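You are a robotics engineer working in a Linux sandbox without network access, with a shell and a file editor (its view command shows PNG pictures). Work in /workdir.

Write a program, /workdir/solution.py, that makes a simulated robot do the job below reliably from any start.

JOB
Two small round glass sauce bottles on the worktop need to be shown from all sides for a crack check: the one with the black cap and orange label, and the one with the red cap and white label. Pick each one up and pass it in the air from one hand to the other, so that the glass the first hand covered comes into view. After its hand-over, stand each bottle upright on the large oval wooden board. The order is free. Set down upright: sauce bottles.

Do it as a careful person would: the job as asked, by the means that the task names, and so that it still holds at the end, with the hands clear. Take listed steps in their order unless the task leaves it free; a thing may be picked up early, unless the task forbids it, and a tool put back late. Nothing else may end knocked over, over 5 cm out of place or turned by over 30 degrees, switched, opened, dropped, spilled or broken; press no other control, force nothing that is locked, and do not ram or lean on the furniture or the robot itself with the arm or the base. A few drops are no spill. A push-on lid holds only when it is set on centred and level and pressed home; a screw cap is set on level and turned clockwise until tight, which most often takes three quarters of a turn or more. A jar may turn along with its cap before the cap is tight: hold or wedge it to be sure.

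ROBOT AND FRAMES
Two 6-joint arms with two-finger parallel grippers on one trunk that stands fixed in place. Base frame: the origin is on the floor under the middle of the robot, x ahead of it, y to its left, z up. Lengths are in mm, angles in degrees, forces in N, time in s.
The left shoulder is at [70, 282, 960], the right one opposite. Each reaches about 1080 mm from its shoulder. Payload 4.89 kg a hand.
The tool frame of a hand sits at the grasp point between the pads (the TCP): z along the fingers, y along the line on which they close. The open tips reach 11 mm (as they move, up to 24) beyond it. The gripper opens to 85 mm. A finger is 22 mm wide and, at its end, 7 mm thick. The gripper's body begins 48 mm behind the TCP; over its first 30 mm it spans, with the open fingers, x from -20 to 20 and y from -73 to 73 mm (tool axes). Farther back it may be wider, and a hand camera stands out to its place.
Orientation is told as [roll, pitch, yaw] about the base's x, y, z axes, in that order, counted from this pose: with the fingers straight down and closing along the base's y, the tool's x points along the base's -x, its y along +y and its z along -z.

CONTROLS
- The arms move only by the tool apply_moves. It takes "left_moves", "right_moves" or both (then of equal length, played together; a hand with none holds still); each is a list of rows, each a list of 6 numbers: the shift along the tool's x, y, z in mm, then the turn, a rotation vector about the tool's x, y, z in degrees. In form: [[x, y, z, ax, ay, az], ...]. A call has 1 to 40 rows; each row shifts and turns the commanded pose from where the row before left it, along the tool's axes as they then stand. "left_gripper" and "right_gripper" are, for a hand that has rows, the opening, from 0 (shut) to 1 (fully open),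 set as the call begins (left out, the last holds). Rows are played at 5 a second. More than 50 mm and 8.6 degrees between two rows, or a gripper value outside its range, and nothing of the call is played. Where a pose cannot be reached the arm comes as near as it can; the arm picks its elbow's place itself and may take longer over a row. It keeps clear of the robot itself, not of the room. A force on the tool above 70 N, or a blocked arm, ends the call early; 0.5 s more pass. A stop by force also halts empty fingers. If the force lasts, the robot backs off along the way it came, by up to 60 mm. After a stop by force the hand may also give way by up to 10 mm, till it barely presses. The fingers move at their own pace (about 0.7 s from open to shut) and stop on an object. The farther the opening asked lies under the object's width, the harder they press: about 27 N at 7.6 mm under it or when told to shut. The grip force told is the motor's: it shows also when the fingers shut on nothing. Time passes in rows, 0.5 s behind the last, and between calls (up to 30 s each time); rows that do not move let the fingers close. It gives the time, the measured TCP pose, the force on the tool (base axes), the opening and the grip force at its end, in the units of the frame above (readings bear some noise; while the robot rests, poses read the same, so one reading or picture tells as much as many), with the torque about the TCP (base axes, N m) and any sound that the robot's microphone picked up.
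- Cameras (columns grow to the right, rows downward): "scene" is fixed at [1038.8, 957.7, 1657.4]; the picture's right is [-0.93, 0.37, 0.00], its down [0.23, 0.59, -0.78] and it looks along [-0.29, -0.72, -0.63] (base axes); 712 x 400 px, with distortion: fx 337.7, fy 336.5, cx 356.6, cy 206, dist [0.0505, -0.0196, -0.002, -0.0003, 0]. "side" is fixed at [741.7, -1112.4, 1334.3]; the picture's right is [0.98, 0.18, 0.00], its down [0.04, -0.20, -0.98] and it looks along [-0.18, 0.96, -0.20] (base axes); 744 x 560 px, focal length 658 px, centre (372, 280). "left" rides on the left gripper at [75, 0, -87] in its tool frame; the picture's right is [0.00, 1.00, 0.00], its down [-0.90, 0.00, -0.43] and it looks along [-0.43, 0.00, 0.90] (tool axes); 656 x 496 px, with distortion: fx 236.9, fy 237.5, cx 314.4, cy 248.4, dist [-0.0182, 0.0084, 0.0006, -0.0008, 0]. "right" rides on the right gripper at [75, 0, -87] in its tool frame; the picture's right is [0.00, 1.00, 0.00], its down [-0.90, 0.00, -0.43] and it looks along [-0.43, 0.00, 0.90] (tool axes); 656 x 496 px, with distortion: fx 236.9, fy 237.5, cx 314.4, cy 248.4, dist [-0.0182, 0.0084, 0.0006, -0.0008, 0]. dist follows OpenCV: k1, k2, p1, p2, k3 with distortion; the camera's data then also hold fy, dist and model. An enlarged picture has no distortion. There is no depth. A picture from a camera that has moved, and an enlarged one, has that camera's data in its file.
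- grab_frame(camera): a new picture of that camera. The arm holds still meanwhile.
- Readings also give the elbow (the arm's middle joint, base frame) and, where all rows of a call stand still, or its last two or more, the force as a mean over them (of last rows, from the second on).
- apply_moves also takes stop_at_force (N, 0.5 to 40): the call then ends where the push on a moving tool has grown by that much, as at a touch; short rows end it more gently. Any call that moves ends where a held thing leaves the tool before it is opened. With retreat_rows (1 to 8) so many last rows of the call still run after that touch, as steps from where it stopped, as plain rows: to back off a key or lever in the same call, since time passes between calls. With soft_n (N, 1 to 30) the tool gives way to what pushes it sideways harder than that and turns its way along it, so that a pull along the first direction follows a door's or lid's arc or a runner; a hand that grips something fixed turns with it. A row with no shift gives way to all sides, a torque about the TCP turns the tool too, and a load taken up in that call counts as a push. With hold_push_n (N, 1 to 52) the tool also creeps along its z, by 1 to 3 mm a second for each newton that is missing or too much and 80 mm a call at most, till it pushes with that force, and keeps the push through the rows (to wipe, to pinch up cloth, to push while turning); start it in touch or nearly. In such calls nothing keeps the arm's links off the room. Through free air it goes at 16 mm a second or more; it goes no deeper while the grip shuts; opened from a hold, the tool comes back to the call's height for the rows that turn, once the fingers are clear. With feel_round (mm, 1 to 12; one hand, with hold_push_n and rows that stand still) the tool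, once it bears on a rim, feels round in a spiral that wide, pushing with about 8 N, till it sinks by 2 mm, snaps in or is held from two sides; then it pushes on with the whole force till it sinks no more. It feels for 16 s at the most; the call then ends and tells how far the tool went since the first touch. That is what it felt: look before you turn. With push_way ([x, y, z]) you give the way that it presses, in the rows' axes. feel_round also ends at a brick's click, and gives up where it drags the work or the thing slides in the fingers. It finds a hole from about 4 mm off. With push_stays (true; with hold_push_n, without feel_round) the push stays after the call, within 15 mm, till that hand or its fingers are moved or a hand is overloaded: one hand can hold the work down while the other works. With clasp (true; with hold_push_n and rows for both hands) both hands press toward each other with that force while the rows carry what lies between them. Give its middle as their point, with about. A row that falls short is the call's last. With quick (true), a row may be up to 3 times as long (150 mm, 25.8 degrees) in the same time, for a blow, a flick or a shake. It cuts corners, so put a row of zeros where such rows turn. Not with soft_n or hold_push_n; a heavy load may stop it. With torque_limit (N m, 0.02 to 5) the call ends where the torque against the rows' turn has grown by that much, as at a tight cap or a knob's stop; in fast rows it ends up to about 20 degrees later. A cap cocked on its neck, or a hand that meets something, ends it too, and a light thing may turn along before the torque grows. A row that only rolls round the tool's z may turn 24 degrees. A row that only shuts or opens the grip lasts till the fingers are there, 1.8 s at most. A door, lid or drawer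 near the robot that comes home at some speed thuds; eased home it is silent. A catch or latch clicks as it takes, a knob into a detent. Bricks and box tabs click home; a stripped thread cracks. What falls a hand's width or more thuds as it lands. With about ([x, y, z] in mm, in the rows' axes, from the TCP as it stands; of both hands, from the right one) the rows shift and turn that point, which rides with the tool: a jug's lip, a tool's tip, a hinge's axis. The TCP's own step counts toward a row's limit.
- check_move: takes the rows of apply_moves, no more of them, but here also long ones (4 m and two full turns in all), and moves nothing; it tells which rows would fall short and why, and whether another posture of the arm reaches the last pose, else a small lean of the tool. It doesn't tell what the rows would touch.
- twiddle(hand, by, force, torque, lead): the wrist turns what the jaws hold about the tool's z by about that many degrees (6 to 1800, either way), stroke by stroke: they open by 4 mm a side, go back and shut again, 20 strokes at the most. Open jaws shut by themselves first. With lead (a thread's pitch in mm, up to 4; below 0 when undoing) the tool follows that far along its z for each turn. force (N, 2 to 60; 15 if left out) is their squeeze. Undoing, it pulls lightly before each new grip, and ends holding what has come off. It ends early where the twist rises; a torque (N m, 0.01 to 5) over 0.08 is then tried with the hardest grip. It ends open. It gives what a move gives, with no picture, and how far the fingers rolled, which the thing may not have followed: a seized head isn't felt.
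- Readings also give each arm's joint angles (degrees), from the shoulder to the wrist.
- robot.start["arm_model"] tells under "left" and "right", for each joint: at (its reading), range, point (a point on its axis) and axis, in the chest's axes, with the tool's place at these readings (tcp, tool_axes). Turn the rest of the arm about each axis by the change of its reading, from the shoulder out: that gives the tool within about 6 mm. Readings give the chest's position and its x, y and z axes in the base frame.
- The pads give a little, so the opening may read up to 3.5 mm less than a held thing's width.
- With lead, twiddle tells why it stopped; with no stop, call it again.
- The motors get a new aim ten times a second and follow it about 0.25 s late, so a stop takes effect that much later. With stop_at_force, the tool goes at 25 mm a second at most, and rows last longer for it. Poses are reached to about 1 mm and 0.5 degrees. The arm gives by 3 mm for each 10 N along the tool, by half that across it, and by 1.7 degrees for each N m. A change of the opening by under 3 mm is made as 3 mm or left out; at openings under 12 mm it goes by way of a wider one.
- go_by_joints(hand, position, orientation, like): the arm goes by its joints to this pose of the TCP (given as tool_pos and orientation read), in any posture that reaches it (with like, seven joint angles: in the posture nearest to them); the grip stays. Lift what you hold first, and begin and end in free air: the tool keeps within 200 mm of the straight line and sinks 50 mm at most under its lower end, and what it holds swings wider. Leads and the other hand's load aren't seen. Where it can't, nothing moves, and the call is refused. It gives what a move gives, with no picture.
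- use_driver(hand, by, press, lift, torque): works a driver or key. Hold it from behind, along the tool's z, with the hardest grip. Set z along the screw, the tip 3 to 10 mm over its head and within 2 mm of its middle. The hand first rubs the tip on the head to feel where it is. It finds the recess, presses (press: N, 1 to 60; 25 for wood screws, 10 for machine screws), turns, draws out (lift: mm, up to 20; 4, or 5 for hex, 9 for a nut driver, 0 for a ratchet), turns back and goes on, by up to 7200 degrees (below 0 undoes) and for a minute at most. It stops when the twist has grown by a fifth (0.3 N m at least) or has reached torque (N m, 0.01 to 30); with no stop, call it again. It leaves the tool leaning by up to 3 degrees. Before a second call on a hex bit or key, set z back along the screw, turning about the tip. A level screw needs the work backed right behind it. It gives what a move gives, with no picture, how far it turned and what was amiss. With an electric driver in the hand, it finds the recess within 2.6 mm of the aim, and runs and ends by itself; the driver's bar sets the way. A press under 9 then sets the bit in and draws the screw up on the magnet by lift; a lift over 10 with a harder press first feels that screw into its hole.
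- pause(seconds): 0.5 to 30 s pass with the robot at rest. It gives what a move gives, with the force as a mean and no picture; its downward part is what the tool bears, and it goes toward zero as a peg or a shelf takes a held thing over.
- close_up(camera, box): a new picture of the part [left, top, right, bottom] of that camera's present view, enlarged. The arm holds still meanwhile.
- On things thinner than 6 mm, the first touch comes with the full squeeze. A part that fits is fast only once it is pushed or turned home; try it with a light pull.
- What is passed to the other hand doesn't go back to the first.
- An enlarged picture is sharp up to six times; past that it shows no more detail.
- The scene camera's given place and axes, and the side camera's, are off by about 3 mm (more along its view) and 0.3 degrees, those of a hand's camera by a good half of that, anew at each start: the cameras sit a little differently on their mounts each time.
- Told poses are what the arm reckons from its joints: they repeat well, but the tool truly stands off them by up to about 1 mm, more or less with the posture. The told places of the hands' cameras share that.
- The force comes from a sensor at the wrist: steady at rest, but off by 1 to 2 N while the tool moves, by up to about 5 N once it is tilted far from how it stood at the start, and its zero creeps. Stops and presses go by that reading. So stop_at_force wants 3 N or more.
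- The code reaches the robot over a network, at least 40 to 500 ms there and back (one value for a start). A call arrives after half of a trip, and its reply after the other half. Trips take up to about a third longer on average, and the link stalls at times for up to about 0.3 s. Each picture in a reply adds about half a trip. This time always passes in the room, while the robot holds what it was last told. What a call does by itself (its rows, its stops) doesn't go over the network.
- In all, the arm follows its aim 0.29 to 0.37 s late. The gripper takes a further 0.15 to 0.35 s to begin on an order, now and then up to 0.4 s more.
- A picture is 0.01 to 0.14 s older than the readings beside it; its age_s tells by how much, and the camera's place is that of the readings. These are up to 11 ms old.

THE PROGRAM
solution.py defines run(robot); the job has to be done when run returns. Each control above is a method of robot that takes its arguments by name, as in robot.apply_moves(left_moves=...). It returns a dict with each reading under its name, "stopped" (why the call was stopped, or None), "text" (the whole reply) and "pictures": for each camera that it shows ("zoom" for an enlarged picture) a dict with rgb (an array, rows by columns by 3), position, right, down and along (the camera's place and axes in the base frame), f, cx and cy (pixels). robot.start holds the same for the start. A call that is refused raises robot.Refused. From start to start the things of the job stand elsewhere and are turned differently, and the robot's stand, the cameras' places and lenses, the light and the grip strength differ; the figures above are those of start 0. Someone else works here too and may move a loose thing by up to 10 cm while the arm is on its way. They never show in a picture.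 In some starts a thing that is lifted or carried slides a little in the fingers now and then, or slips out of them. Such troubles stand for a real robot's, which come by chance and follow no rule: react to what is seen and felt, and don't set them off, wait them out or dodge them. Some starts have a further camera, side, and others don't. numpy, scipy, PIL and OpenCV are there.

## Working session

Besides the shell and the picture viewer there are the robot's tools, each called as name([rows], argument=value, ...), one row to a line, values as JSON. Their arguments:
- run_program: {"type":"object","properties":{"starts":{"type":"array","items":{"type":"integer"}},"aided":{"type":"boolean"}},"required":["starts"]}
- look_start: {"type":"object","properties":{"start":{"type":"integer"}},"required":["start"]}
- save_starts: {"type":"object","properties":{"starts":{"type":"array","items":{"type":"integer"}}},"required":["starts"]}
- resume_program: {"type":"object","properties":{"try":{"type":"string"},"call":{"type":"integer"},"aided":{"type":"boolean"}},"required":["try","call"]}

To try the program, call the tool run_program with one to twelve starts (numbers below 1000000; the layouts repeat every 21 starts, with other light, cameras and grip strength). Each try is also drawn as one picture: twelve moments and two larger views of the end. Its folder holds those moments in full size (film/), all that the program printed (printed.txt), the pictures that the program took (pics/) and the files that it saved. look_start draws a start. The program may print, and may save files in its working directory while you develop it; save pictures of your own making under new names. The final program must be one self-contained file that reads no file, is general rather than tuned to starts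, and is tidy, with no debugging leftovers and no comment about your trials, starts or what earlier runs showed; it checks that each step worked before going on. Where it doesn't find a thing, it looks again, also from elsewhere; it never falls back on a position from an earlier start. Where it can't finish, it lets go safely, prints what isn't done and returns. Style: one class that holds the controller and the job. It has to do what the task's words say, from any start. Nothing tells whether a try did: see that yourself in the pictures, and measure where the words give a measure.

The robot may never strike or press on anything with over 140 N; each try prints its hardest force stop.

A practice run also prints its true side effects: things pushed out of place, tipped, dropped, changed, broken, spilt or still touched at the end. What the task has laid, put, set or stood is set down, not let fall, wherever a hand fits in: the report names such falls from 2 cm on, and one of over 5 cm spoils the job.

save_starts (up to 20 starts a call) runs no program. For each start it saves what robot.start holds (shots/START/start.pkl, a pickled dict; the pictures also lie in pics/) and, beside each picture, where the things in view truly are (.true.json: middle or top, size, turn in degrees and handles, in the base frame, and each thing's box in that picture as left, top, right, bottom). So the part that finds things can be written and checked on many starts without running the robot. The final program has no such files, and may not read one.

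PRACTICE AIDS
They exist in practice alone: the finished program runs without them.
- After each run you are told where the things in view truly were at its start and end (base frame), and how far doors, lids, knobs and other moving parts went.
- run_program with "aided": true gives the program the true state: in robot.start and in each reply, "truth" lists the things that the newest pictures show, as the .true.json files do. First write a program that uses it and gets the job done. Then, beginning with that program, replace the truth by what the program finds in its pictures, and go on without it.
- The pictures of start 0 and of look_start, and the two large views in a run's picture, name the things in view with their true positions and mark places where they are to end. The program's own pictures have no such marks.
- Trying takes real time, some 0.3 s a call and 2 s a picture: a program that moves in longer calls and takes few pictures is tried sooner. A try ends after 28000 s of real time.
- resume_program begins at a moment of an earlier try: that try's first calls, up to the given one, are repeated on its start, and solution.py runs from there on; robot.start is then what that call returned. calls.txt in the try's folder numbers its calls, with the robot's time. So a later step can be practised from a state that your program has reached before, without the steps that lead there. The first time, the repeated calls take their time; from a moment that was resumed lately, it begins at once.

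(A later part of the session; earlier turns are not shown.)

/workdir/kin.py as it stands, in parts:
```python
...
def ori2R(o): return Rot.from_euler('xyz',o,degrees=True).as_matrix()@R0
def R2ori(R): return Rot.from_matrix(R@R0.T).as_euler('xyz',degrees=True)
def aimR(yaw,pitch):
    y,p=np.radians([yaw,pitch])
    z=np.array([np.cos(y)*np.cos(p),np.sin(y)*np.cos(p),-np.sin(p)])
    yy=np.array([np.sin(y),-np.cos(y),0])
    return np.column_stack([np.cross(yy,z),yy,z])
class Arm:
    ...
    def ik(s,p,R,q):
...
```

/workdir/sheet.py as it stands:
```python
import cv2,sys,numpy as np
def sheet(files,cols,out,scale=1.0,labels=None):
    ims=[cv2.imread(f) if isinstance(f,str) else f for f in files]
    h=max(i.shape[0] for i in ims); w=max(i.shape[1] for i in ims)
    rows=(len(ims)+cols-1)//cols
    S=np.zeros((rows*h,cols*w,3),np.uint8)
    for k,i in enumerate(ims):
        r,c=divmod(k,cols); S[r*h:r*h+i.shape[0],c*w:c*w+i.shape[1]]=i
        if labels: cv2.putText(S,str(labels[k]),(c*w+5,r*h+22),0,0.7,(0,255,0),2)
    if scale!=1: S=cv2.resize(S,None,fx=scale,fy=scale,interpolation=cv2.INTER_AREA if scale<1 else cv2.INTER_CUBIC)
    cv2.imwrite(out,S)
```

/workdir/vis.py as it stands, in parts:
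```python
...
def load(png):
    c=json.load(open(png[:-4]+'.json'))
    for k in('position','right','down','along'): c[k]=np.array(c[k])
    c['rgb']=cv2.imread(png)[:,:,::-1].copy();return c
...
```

View /workdir/my/a.png

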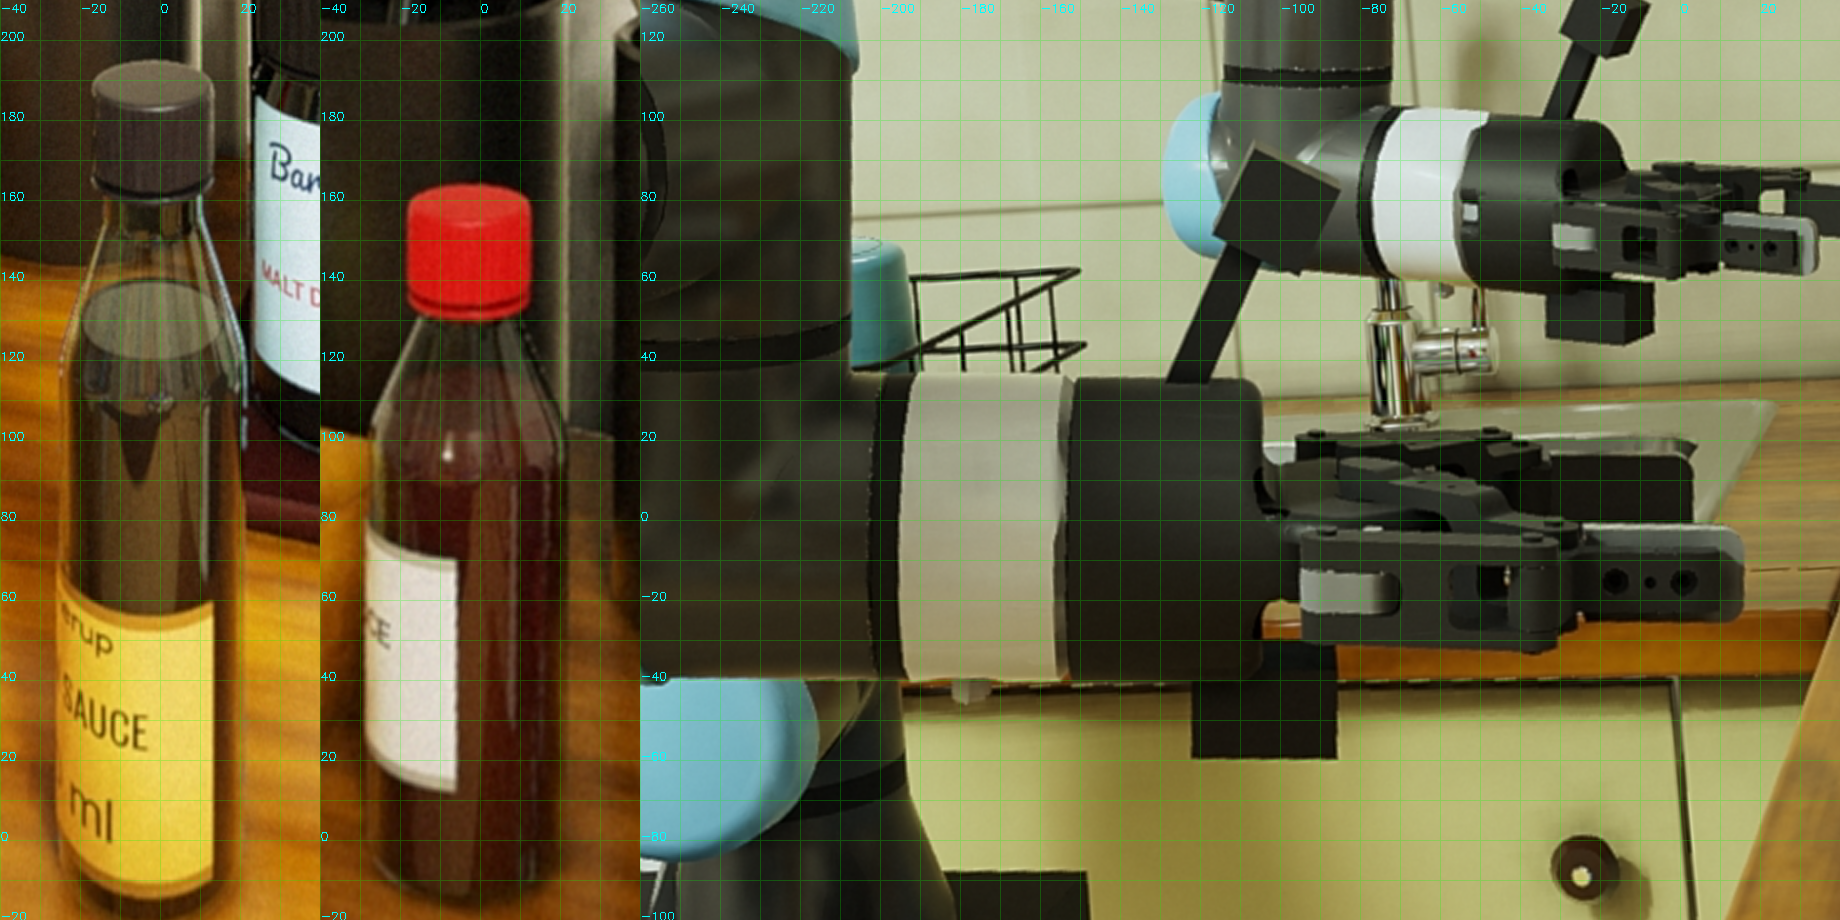

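```bash
cd /workdir; cat > aid1.py <<'E'
class Job:
    def __init__(s,robot):
        s.r=robot; s.st=dict(robot.start); s.arm={h:Arm(robot.start,h) for h in('left','right')}
        s.log=[]
    def upd(s,r,tag=''):
        s.st.update({k:v for k,v in r.items() if k!='pictures'})
        if tag:
            t=' '.join(f"{t['name'][:2]}{[int(x) for x in t['centre']]}t{t['tilt']}" for t in r['truth'])
            ex=[l for l in r['text'].split('\n') if not l.startswith(('left_','right_','chest','time_s','left joints','right joints'))]
            print(f"{s.st['time_s']:.1f} {tag}: {t} | R {s.st['right_tool_pos']} w{s.st['right_grip_width']} f{s.st['right_gripper_force']} F{s.st['right_contact_force']} | L {s.st['left_tool_pos']} w{s.st['left_grip_width']} f{s.st['left_gripper_force']} F{s.st['left_contact_force']}",r['stopped'] or '',ex or '')
        return r
    def pose(s,h): return np.array(s.st[h+'_tool_pos']),ori2R(s.st[h+'_orientation'])
    def q(s,h): return np.array(s.st[h+'_joint angles'])[[0,1,3,4,5,6]]
    def move(s,tag,step=35,grip=None,**kw):
        goals={h:kw.pop(h) for h in('left','right') if h in kw}
        n=1
        for h,(p,R) in goals.items():
            p0,Ra=s.pose(h)
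            n=max(n,np.linalg.norm(p-p0)/step,np.degrees(Rot.from_matrix(Ra.T@R).magnitude())/(step/7))
        n=min(40,int(np.ceil(n*1.57)))
        for h,(p,R) in goals.items():
            p0,Ra=s.pose(h); rv=Rot.from_matrix(Ra.T@R).as_rotvec()
            u=(1-np.cos(np.linspace(0,np.pi,n+1)))/2
            rows=[]
            for a,b in zip(u,u[1:]):
                Rk=Ra@Rot.from_rotvec(rv*a).as_matrix()
                rows.append([*(Rk.T@(p-p0)*(b-a)),*np.degrees(rv*(b-a))])
            kw[h+'_moves']=np.round(rows,4).tolist()
            if grip is not None: kw[h+'_gripper']=grip
        return s.upd(s.r.apply_moves(**kw),tag)
    def grip(s,h,g):
        return s.upd(s.r.apply_moves(**{h+'_moves':[[0]*6],h+'_gripper':g}),f'grip {h} {g}')
    def truth(s,n):
        return [t for t in s.st['truth'] if t['name'].startswith(n)][0]
    def snap(s,cam,tag,box=None):
        r=s.r.close_up(camera=cam,box=box) if box else s.r.grab_frame(camera=cam)
        p=r['pictures']['zoom' if box else cam];s.upd(r)
        s.log.append(dict(tag=tag,cam=cam,pic=p,truth=r['truth'],st={k:v for k,v in s.st.items() if k.startswith(('left','right'))}))
    def run(s):
        for h,sg in(('right',1),('left',-1)):
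            p=np.array([600,-400.,1170]) if sg>0 else np.array([560,230.,1200]);R=aimR(22,30) if sg>0 else aimR(-5,45)
            q=s.arm[h].ik(p,R,[0,0,110,0,-90,0])
            s.upd(s.r.go_by_joints(hand=h,position=list(p),orientation=list(R2ori(R)),like=[float(x) for x in [q[0],q[1],0,*q[2:]]]),'flip')
        s.snap('right','lookA');s.snap('right','lookAz',[164,40,464,280]);s.snap('left','board');s.snap('scene','scene')
        s.move('look',step=48,right=(np.array([640,-170.,1170]),aimR(0,30)),left=(np.array([680,130.,1190]),aimR(-42,30)))
        s.snap('right','lookB');s.snap('right','lookBz',[134,40,494,300]);s.snap('left','lookC');s.snap('left','lookCz',[164,40,464,280])
        waitL=(np.array([560,230.,1150]),aimR(-30,22))
        s.move('wait',step=48,left=waitL)
        names=sorted(['brown','chilli'],key=lambda n:s.truth(n)['centre'][0])
        for k,n in enumerate(names):
            H1,H2,HH=(92,45,190) if n=='brown' else (78,34,160)
            for att in range(4):
                c=np.array(s.truth(n)['centre']);c[2]=900+H1
                other=np.array(s.truth(names[1-k])['centre'])
                best=None
                for yaw in range(-20,50,5):
                  for pi in(8,4,0):
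                    R=aimR(yaw,pi);p=c-4*R[:,2]
                    q=s.arm['right'].ik(p,R,[5,50,60,10,-90,0])
                    if q is None: continue
                    d=R.T@(other-c);cl=np.hypot(d[1],max(0,d[2]+30))
                    sc=min(cl,120)-abs(yaw-18)*0.5+pi*.3
                    if best is None or sc>best[0]: best=(sc,p,R,yaw,pi,cl,q[2])
                _,p,R=best[:3];print('grasp',n,best[3:])
                z=R[:,2]*[1,1,0]
                s.move('pre',step=48,right=(p-170*z+[0,0,40],R),grip=1);s.snap('right','pre')
                if np.linalg.norm(np.array(s.truth(n)['centre'])[:2]-c[:2])>3: continue
                s.move('near',right=(p-70*z,R));s.snap('right','near')
                if np.linalg.norm(np.array(s.truth(n)['centre'])[:2]-c[:2])>3: continue
                s.move('in',step=20,right=(p,R));s.snap('right','in')
                if np.linalg.norm(np.array(s.truth(n)['centre'])[:2]-c[:2])>3:
                    s.move('out',right=(p-170*z,R));continue
                break
            def lost(h):
                if s.st[h+'_grip_width']<20:
                    s.upd(s.r.pause(seconds=3),'LOST');s.snap(h,'lost');s.snap('scene','lost');return True
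            s.grip('right',0)
            s.move('lift',step=20,right=(p+[0,0,70],R))
            if lost('right'): return
            b=np.array(s.truth('olive')['centre'])
            H=np.array([730,min(b[1]-200,0),970.]);bear=np.degrees(np.arctan2(H[1],H[0]-60))
            s.move('back',right=(p+[0,0,70]-z*max(0,(p[0]-780)/z[0]),R))
            if lost('right'): return
            RR=aimR(60+bear,best[4]);RL=aimR(-60+bear,22);pr=H+[0,0,H1]-4*RR[:,2];pl=H+[0,0,H2];zl=RL[:,2]
            s.move('meet',right=(pr,RR))
            if lost('right'): return
            s.move('lpre',step=48,left=(pl-130*zl*[1,1,0]+[0,0,40],RL),grip=1);s.snap('left','lpre');s.snap('right','held')
            if lost('right'): return
            s.move('lin',step=20,left=(pl,RL))
            s.grip('left',0)
            if k==0:s.snap('scene','both')
            s.grip('right',1)
            s.move('rback',step=25,right=(pr-130*RR[:,2]*[1,1,0],RR));s.snap('right','rback')
            if lost('left'): return
            P=np.array([b[0],b[1]+(85 if k==0 else -85),926+H2]);RP=aimR(-15,22)
            s.move('over',left=(P+[0,0,35],RP));s.snap('left','over')
            if lost('left'): return
            s.move('down',step=6,left=(P-[0,0,8],RP),stop_at_force=4)
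            s.grip('left',1)
            p=s.pose('left')[0]
            s.move('lback',step=25,left=(p-110*RP[:,2],RP));s.snap('left','placed')
            s.move('wait',step=48,left=waitL,right=(np.array([640,-250.,1170]),aimR(10,30)))
            s.snap('left','wait');s.snap('right','wait')
def run(robot):
    j=Job(robot)
    try: j.run()
    finally: pickle.dump(j.log,open('log.pkl','wb'))
E
cat kin.py aid1.py > solution.py; df -h /workdir | tail -1
```

```text
/dev/vda        252G  1.7G   80G   2% /
```

run_program(starts=[0], aided=true)

```text
start 0: the program ran to its end; ended at 99 s after 67 calls; force stops 0; side effects: none; picture: runs/004_start0/film.png
truly, at the start (base frame, mm): brown sauce bottle middle [865.0, -184.0, 995.0], turned -145.0 degrees; olive wood board middle [750.0, 280.0, 913.0], turned -177.0 degrees; chilli sauce bottle middle [1006.0, -28.0, 980.0], turned -179.0 degrees
truly, at the end (base frame, mm): brown sauce bottle middle [750.0, 365.0, 1021.0], turned -61.0 degrees; olive wood board middle [750.0, 280.0, 913.0], turned -177.0 degrees; chilli sauce bottle middle [751.0, 195.0, 1006.0], turned -94.0 degrees
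5, 150, 944]t0 wo[1005, 160, 927]t0 dr[1025, 235, 962]t0 ma[1055, -205, 984]t0 sk[1161, -10, 1053]t23 ut[1165, -55, 985]t0 sp[1165, 85, 985]t0 se[1173, 40, 1050]t20 | R [729.1, -2.6, 1050.3] w85.1 f0.0 F[2.4, 2.2, 4.4] | L [729.9, -0.6, 1002.6] w48.6 f26.9 F[-1.4, -1.5, -2.2]  
85.0 rback: br[750, 365, 1021]t0 ol[750, 280, 913]t0 ch[731, -1, 1050]t0 ye[1005, 78, 942]t0 pe[995, 150, 944]t0 wo[1005, 160, 927]t0 dr[1025, 235, 962]t0 ma[1055, -205, 984]t0 ut[1165, -55, 985]t0 sp[1165, 85, 985]t0 ri[1035, -335, 936]t0 sk[1161, -10, 1053]t23 | R [663.3, -115.5, 1048.1] w85.1 f0.1 F[0.3, 2.5, 1.6] | L [730.1, -0.9, 1003.1] w48.6 f25.7 F[-0.3, -1.7, -1.4]  
89.0 over: br[750, 365, 1021]t0 ol[750, 280, 913]t0 ch[750, 196, 1042]t0 pe[995, 150, 944]t0 wo[1005, 160, 927]t0 dr[1025, 235, 962]t0 ye[1005, 78, 942]t0 ma[1055, -205, 984]t0 sp[1165, 85, 985]t0 ri[1035, -335, 936]t0 | R [663.4, -115.3, 1048.0] w85.1 f0.0 F[0.4, 2.8, 1.6] | L [749.0, 195.9, 994.9] w48.6 f25.5 F[-1.7, -1.7, -3.2]  
92.0 down: br[750, 365, 1021]t0 ol[750, 280, 913]t0 ch[751, 195, 1006]t0 pe[995, 150, 944]t0 wo[1005, 160, 927]t0 dr[1025, 235, 962]t0 ye[1005, 78, 942]t0 ma[1055, -205, 984]t0 sp[1165, 85, 985]t0 ri[1035, -335, 936]t0 | R [663.3, -115.3, 1048.1] w85.1 f0.1 F[0.2, 2.8, 1.4] | L [750.4, 194.6, 959.2] w48.6 f26.1 F[-1.2, -0.7, -3.1] stopped in row 12 (left hand): the force on the tool changed by as much as was asked; the commanded pose now lies on the row's line, as far along as the tool got ["stopped in row 12 (left hand): the force on the tool changed by as much as was asked; the commanded pose now lies on the row's line, as far along as the tool got"]
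93.6 grip left 1: br[750, 365, 1021]t0 ol[750, 280, 913]t0 ch[751, 195, 1006]t0 pe[995, 150, 944]t0 wo[1005, 160, 927]t0 dr[1025, 235, 962]t0 ye[1005, 78, 942]t0 ma[1055, -205, 984]t0 sp[1165, 85, 985]t0 ri[1035, -335, 936]t0 | R [663.3, -115.3, 1048.1] w85.1 f0.0 F[0.5, 2.7, 1.4] | L [750.3, 194.5, 959.3] w85.1 f0.1 F[-1.6, -0.9, -3.1]  
95.7 lback: br[750, 365, 1021]t0 ol[750, 280, 913]t0 ch[751, 195, 1006]t0 pe[995, 150, 944]t0 wo[1005, 160, 927]t0 dr[1025, 235, 962]t0 ye[1005, 78, 942]t0 ma[1055, -205, 984]t0 ri[1035, -335, 936]t0 | R [663.3, -115.2, 1048.0] w85.1 f0.0 F[0.3, 2.6, 1.3] | L [651.3, 221.5, 1000.4] w85.1 f0.0 F[-1.7, 0.3, -3.6]  
99.2 wait: br[750, 365, 1021]t0 ol[750, 280, 913]t0 ch[751, 195, 1006]t0 | R [640.0, -249.9, 1170.5] w85.1 f0.1 F[0.1, 2.6, -0.1] | L [559.9, 230.8, 1149.7] w85.1 f0.1 F[-0.3, -1.0, -3.3]
```

View /workdir/runs/004_start0/film.png

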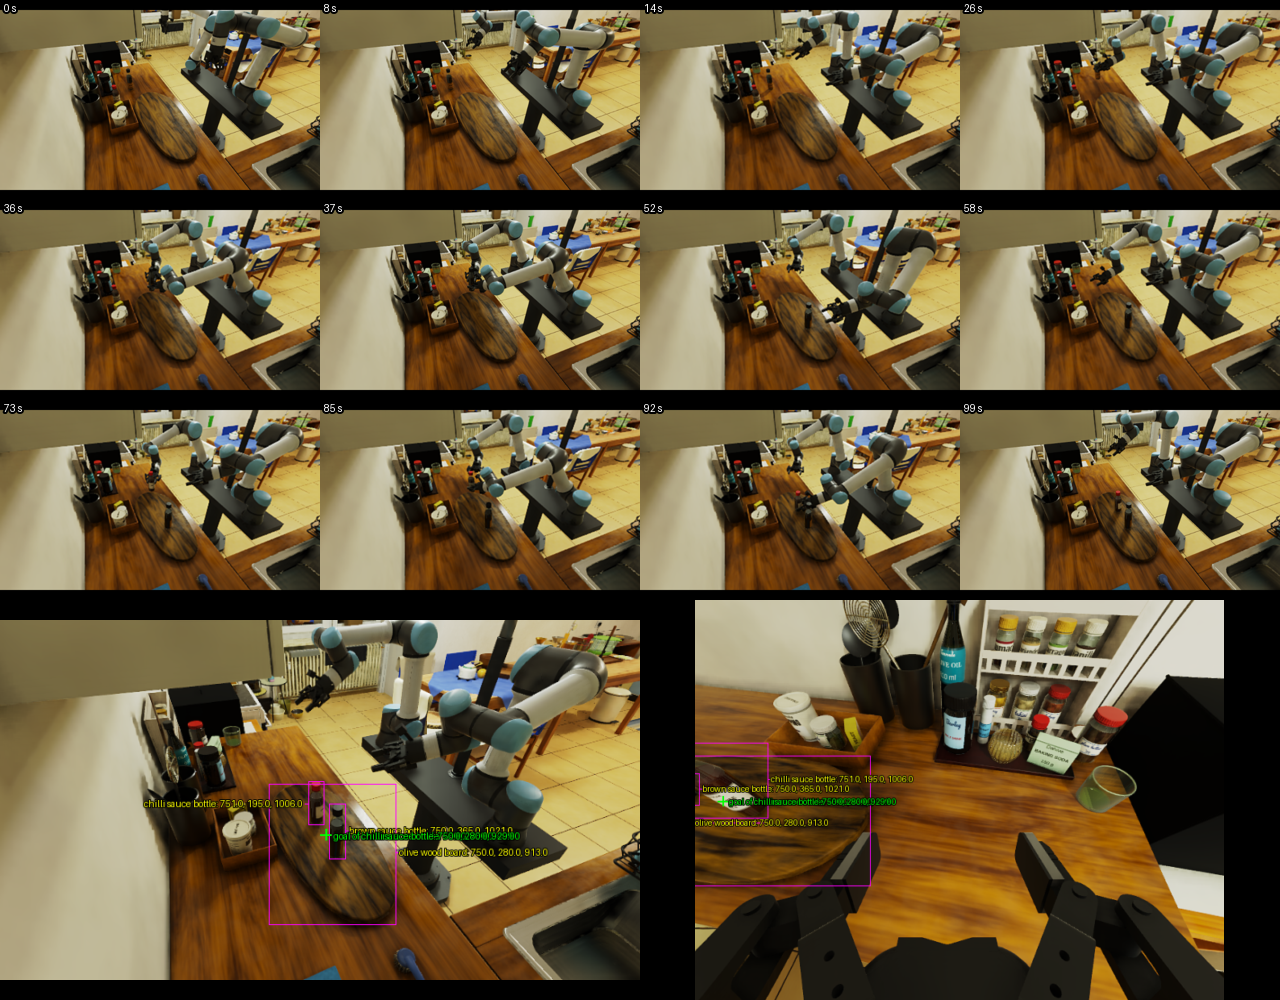

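```bash
cd /workdir; python3 -c "
import pickle
from sheet import *
L=pickle.load(open('runs/004_start0/log.pkl','rb'))
th={}
for e in L[:12]:
    for t in e['truth']: th[t['name']]=t
for t in th.values(): print(t['name'],t['centre'],t['size'],t['yaw'],t['foot_top_z'])
L=L[:20]
sheet([e['pic']['rgb'][:,:,::-1] for e in L],5,'my/a.png',0.55,[e['tag']+' '+e['cam'] for e in L])
"
```

```text
brown sauce bottle [730.0, -1.0, 1065.0] [46.0, 46.0, 190.0] -106.0 [970.0, 1160.0]
olive wood board [750.0, 280.0, 913.0] [305.0, 660.0, 26.0] -177.0 [900.0, 926.0]
chilli sauce bottle [1006.0, -28.0, 980.0] [50.0, 50.0, 160.0] -179.0 [900.0, 1060.0]
wide glass [925.0, -555.0, 938.0] [84.0, 80.0, 75.0] 180.0 [900.0, 975.0]
pesto jar [995.0, 150.0, 944.0] [68.0, 66.0, 75.0] -120.0 [907.0, 982.0]
yeast box [1005.0, 78.0, 942.0] [60.0, 30.0, 70.0] -150.0 [907.0, 977.0]
dripping tub [1025.0, 235.0, 962.0] [86.0, 86.0, 110.0] -110.0 [907.0, 1017.0]
wooden tray [1005.0, 160.0, 927.0] [170.0, 260.0, 55.0] -180.0 [900.0, 955.0]
malt drink jar [1055.0, -205.0, 984.0] [80.0, 78.0, 160.0] -105.0 [904.0, 1064.0]
ribbed sugar glass [1035.0, -335.0, 936.0] [88.0, 88.0, 65.0] -180.0 [904.0, 969.0]
condiment tray [1050.0, -335.0, 906.0] [140.0, 370.0, 12.0] 180.0 [900.0, 912.0]
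sweetener bottle [1092.0, -275.0, 969.0] [32.0, 32.0, 130.0] -110.0 [904.0, 1034.0]
baking soda box [1025.0, -455.0, 941.0] [100.0, 35.0, 75.0] -110.0 [904.0, 979.0]
pepper jar [1090.0, -415.0, 950.0] [42.0, 41.0, 92.0] -100.0 [904.0, 996.0]
olive oil bottle [1158.0, -170.0, 1055.0] [64.0, 64.0, 310.0] -110.0 [900.0, 1210.0]
utensil crock [1165.0, -55.0, 985.0] [112.0, 112.0, 170.0] 180.0 [900.0, 1070.0]
honey jar [1195.0, -300.0, 966.0] [60.0, 58.0, 120.0] -100.0 [906.0, 1026.0]
wooden turner [1181.0, -125.0, 1095.0] [101.0, 10.0, 425.0] -86.0 [877.0, 1312.0]
sumac jar [1194.0, -290.0, 1117.0] [42.0, 41.0, 92.0] -100.0 [1071.0, 1163.0]
skimmer [1161.0, -10.0, 1053.0] [115.0, 11.0, 335.0] -101.0 [877.0, 1230.0]
serving spoon [1173.0, 40.0, 1050.0] [85.0, 11.0, 325.0] -94.0 [883.0, 1217.0]
```

View /workdir/my/a.png

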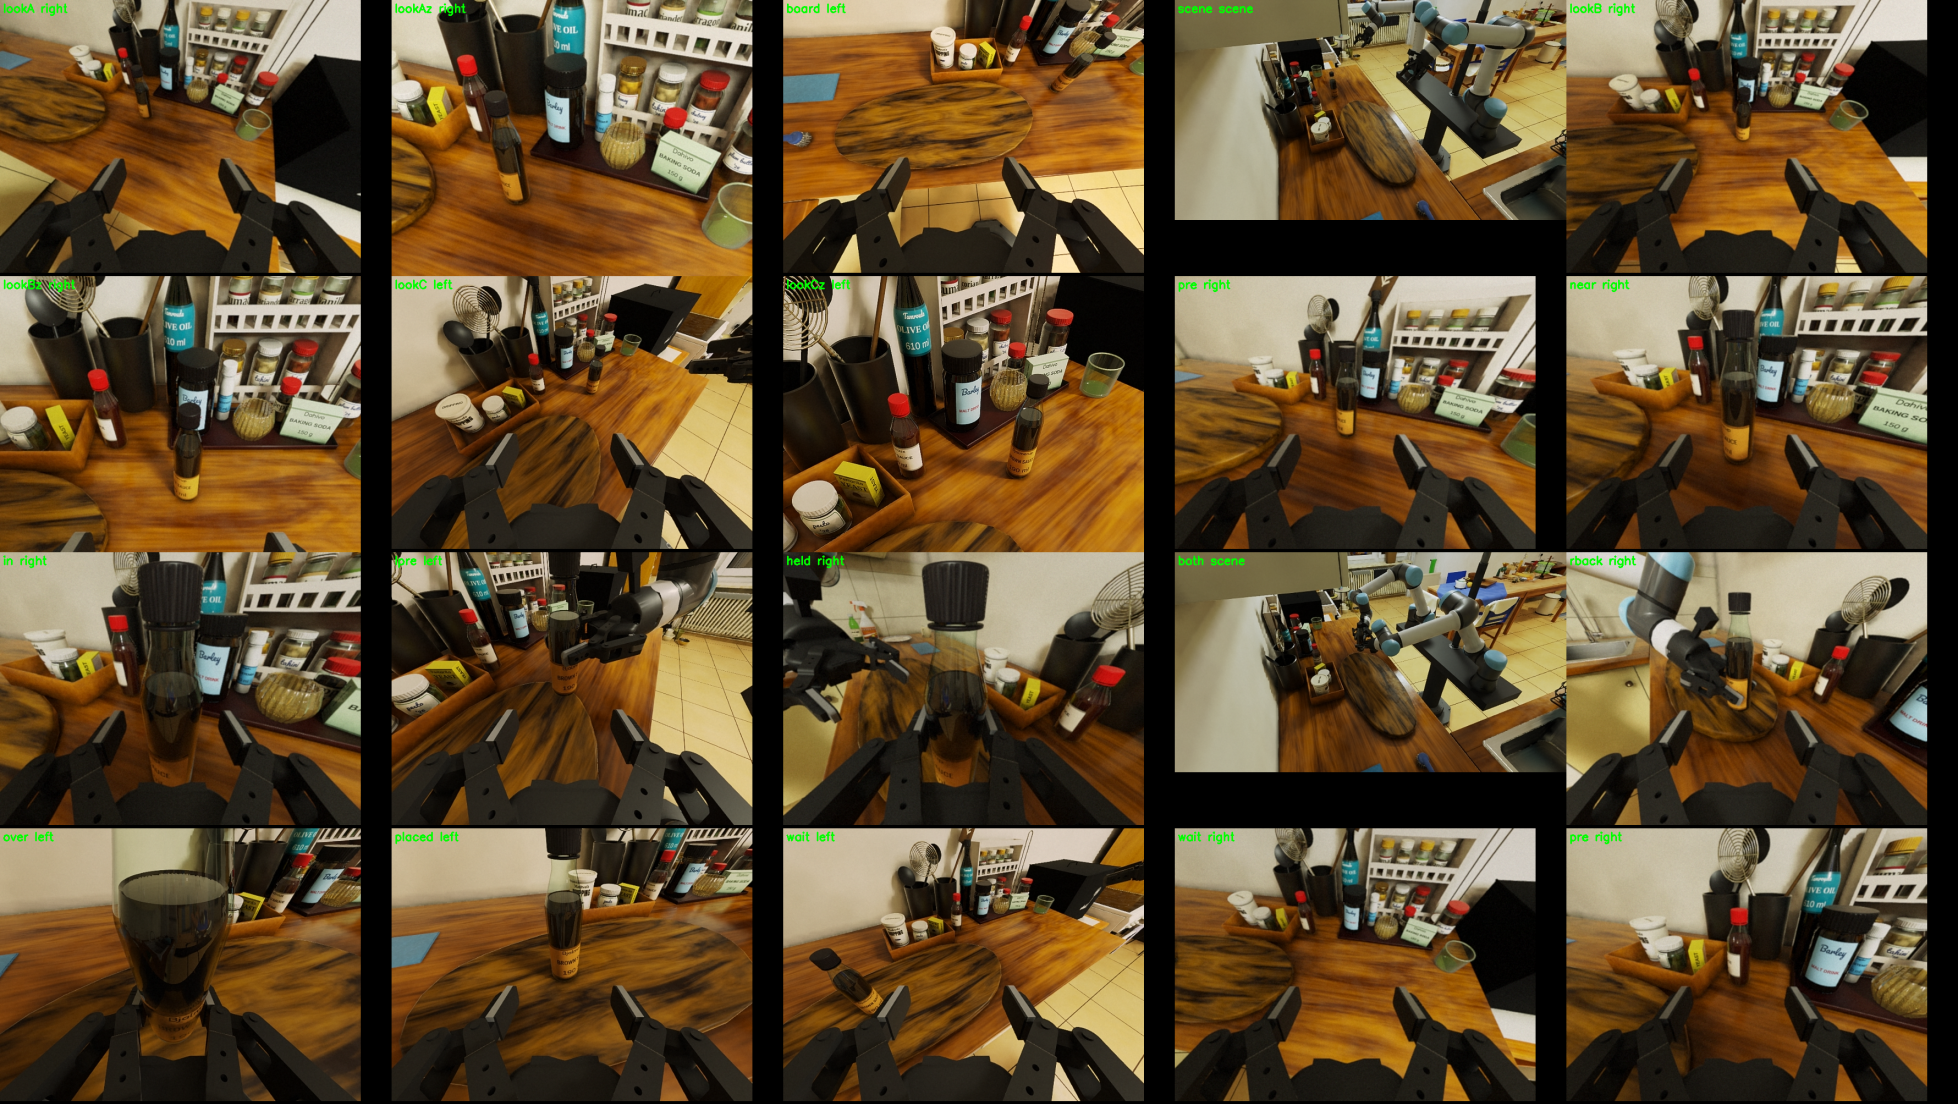

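```bash
cd /workdir; python3 - <<'E'
s=open('aid1.py').read()
s=s.replace("for t in r['truth'])\n","for t in r['truth'] if 'sauce' in t['name'] or 'board' in t['name'])\n")
s=s.replace("class Job:","import builtins\nOUT=[]\ndef print(*a): OUT.append(' '.join(map(str,a)))\nclass Job:")
s=s.replace("finally: pickle.dump(j.log,open('log.pkl','wb'))","finally: pickle.dump(j.log,open('log.pkl','wb'));open('log.txt','w').write('\\n'.join(OUT))")
s=s.replace("s.truth('olive')","s.truth('olive wood')").replace("['brown','chilli']","['brown sauce','chilli sauce']").replace("n=='brown'","n=='brown sauce'")
open('aid1.py','w').write(s)
E
cat kin.py aid1.py > solution.py
```

```text
(no output)
```

run_program(starts=[1,2,3,4,5,6,7,8,9,10,11,12], aided=true)

```text
start 1: the program ran to its end; ended at 97 s after 67 calls; force stops 0; side effects: none; picture: runs/005_start1/film.png
truly, at the start (base frame, mm): brown sauce bottle middle [832.0, -121.0, 995.0], turned -125.0 degrees; olive wood board middle [704.0, 261.0, 913.0], turned 2.0 degrees; chilli sauce bottle middle [1024.0, -73.0, 980.0], turned -92.0 degrees
truly, at the end (base frame, mm): brown sauce bottle middle [705.0, 347.0, 1021.0], turned -41.0 degrees; olive wood board middle [704.0, 261.0, 913.0], turned 2.0 degrees; chilli sauce bottle middle [704.0, 177.0, 1006.0], turned -9.0 degrees

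start 2: the program ran to its end; ended at 123 s after 67 calls; force stops 0; side effects: none; picture: runs/005_start2/film.png
truly, at the start (base frame, mm): brown sauce bottle middle [940.0, -211.0, 995.0], turned -165.0 degrees; olive wood board middle [767.0, 184.0, 913.0], turned -179.0 degrees; chilli sauce bottle middle [1026.0, -128.0, 980.0], turned 52.0 degrees
truly, at the end (base frame, mm): brown sauce bottle middle [767.0, 269.0, 1021.0], turned -80.0 degrees; olive wood board middle [767.0, 184.0, 913.0], turned -179.0 degrees; chilli sauce bottle middle [768.0, 99.0, 1006.0], turned 139.0 degrees

start 3: the program ran to its end; ended at 104 s after 67 calls; force stops 0; side effects: brown sauce bottle tipped; picture: runs/005_start3/film.png
truly, at the start (base frame, mm): brown sauce bottle middle [942.0, -104.0, 995.0], turned -164.0 degrees; olive wood board middle [695.0, 233.0, 913.0], turned -6.0 degrees; chilli sauce bottle middle [1056.0, -66.0, 980.0], turned -170.0 degrees
truly, at the end (base frame, mm): brown sauce bottle middle [588.0, 348.0, 949.0], turned -105.0 degrees; olive wood board middle [695.0, 233.0, 913.0], turned -6.0 degrees; chilli sauce bottle middle [696.0, 148.0, 1006.0], turned -85.0 degrees

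start 4: the program ran to its end; ended at 109 s after 67 calls; force stops 0; side effects: none; picture: runs/005_start4/film.png
truly, at the start (base frame, mm): brown sauce bottle middle [966.0, -395.0, 995.0], turned 140.0 degrees; olive wood board middle [748.0, -18.0, 913.0], turned -2.0 degrees; chilli sauce bottle middle [1018.0, -151.0, 980.0], turned 97.0 degrees
truly, at the end (base frame, mm): brown sauce bottle middle [762.0, 64.0, 1021.0], turned -135.0 degrees; olive wood board middle [748.0, -18.0, 913.0], turned -2.0 degrees; chilli sauce bottle middle [758.0, -105.0, 1006.0], turned -177.0 degrees

start 5: the program ran to its end; ended at 118 s after 67 calls; force stops 0; side effects: none; picture: runs/005_start5/film.png
truly, at the start (base frame, mm): brown sauce bottle middle [899.0, -374.0, 995.0], turned 42.0 degrees; olive wood board middle [744.0, 141.0, 913.0], turned -1.0 degrees; chilli sauce bottle middle [972.0, -198.0, 980.0], turned 62.0 degrees
truly, at the end (base frame, mm): brown sauce bottle middle [745.0, 227.0, 1021.0], turned 126.0 degrees; olive wood board middle [744.0, 141.0, 913.0], turned -1.0 degrees; chilli sauce bottle middle [745.0, 56.0, 1006.0], turned 146.0 degrees

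start 6: the program ran to its end; ended at 105 s after 67 calls; force stops 0; side effects: none; picture: runs/005_start6/film.png
truly, at the start (base frame, mm): brown sauce bottle middle [1067.0, -201.0, 995.0], turned -148.0 degrees; olive wood board middle [800.0, 180.0, 913.0], turned -177.0 degrees; chilli sauce bottle middle [991.0, -201.0, 980.0], turned 85.0 degrees
truly, at the end (base frame, mm): brown sauce bottle middle [801.0, 94.0, 1021.0], turned -67.0 degrees; olive wood board middle [800.0, 180.0, 913.0], turned -177.0 degrees; chilli sauce bottle middle [802.0, 265.0, 1006.0], turned 178.0 degrees

start 7: the program ran to its end; ended at 104 s after 67 calls; force stops 0; side effects: none; picture: runs/005_start7/film.png
truly, at the start (base frame, mm): brown sauce bottle middle [934.0, -226.0, 995.0], turned 140.0 degrees; olive wood board middle [750.0, 180.0, 913.0], turned -177.0 degrees; chilli sauce bottle middle [1017.0, -142.0, 980.0], turned -72.0 degrees
truly, at the end (base frame, mm): brown sauce bottle middle [751.0, 265.0, 1021.0], turned -135.0 degrees; olive wood board middle [750.0, 180.0, 913.0], turned -177.0 degrees; chilli sauce bottle middle [751.0, 95.0, 1006.0], turned 11.0 degrees

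start 8: the program ran to its end; ended at 101 s after 67 calls; force stops 0; side effects: none; picture: runs/005_start8/film.png
truly, at the start (base frame, mm): brown sauce bottle middle [1022.0, -77.0, 995.0], turned 170.0 degrees; olive wood board middle [760.0, 306.0, 913.0], turned -173.0 degrees; chilli sauce bottle middle [953.0, -159.0, 980.0], turned -57.0 degrees
truly, at the end (base frame, mm): brown sauce bottle middle [761.0, 221.0, 1021.0], turned -104.0 degrees; olive wood board middle [760.0, 306.0, 913.0], turned -173.0 degrees; chilli sauce bottle middle [761.0, 391.0, 1006.0], turned 29.0 degrees

start 9: the program ran to its end; ended at 114 s after 67 calls; force stops 0; side effects: none; picture: runs/005_start9/film.png
truly, at the start (base frame, mm): brown sauce bottle middle [903.0, -176.0, 995.0], turned -79.0 degrees; olive wood board middle [750.0, 230.0, 913.0], turned -177.0 degrees; chilli sauce bottle middle [971.0, -88.0, 980.0], turned -144.0 degrees
truly, at the end (base frame, mm): brown sauce bottle middle [750.0, 314.0, 1021.0], turned 7.0 degrees; olive wood board middle [750.0, 230.0, 913.0], turned -177.0 degrees; chilli sauce bottle middle [749.0, 145.0, 1006.0], turned -58.0 degrees

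start 10: the program ran to its end; ended at 105 s after 67 calls; force stops 0; side effects: chilli sauce bottle tipped; picture: runs/005_start10/film.png
truly, at the start (base frame, mm): brown sauce bottle middle [887.0, -156.0, 995.0], turned -125.0 degrees; olive wood board middle [750.0, 230.0, 913.0], turned -177.0 degrees; chilli sauce bottle middle [1011.0, -67.0, 980.0], turned -24.0 degrees
truly, at the end (base frame, mm): brown sauce bottle middle [738.0, 348.0, 1021.0], turned -46.0 degrees; olive wood board middle [729.0, 265.0, 913.0], turned 177.0 degrees; chilli sauce bottle middle [854.0, 340.0, 951.0], turned -107.0 degrees

start 11: the program ran to its end; ended at 104 s after 67 calls; force stops 0; side effects: none; picture: runs/005_start11/film.png
truly, at the start (base frame, mm): brown sauce bottle middle [932.0, -252.0, 995.0], turned -29.0 degrees; olive wood board middle [750.0, 230.0, 913.0], turned -177.0 degrees; chilli sauce bottle middle [965.0, -147.0, 980.0], turned -81.0 degrees
truly, at the end (base frame, mm): brown sauce bottle middle [750.0, 316.0, 1021.0], turned 56.0 degrees; olive wood board middle [750.0, 230.0, 913.0], turned -177.0 degrees; chilli sauce bottle middle [752.0, 146.0, 1006.0], turned 5.0 degrees

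start 12: the program ran to its end; ended at 117 s after 67 calls; force stops 0; side effects: none; picture: runs/005_start12/film.png
truly, at the start (base frame, mm): brown sauce bottle middle [987.0, -41.0, 995.0], turned 46.0 degrees; olive wood board middle [714.0, 303.0, 913.0], turned 177.0 degrees; chilli sauce bottle middle [930.0, -175.0, 980.0], turned 36.0 degrees
truly, at the end (base frame, mm): brown sauce bottle middle [714.0, 218.0, 1021.0], turned 131.0 degrees; olive wood board middle [714.0, 303.0, 913.0], turned 177.0 degrees; chilli sauce bottle middle [714.0, 388.0, 1006.0], turned 121.0 degrees
```

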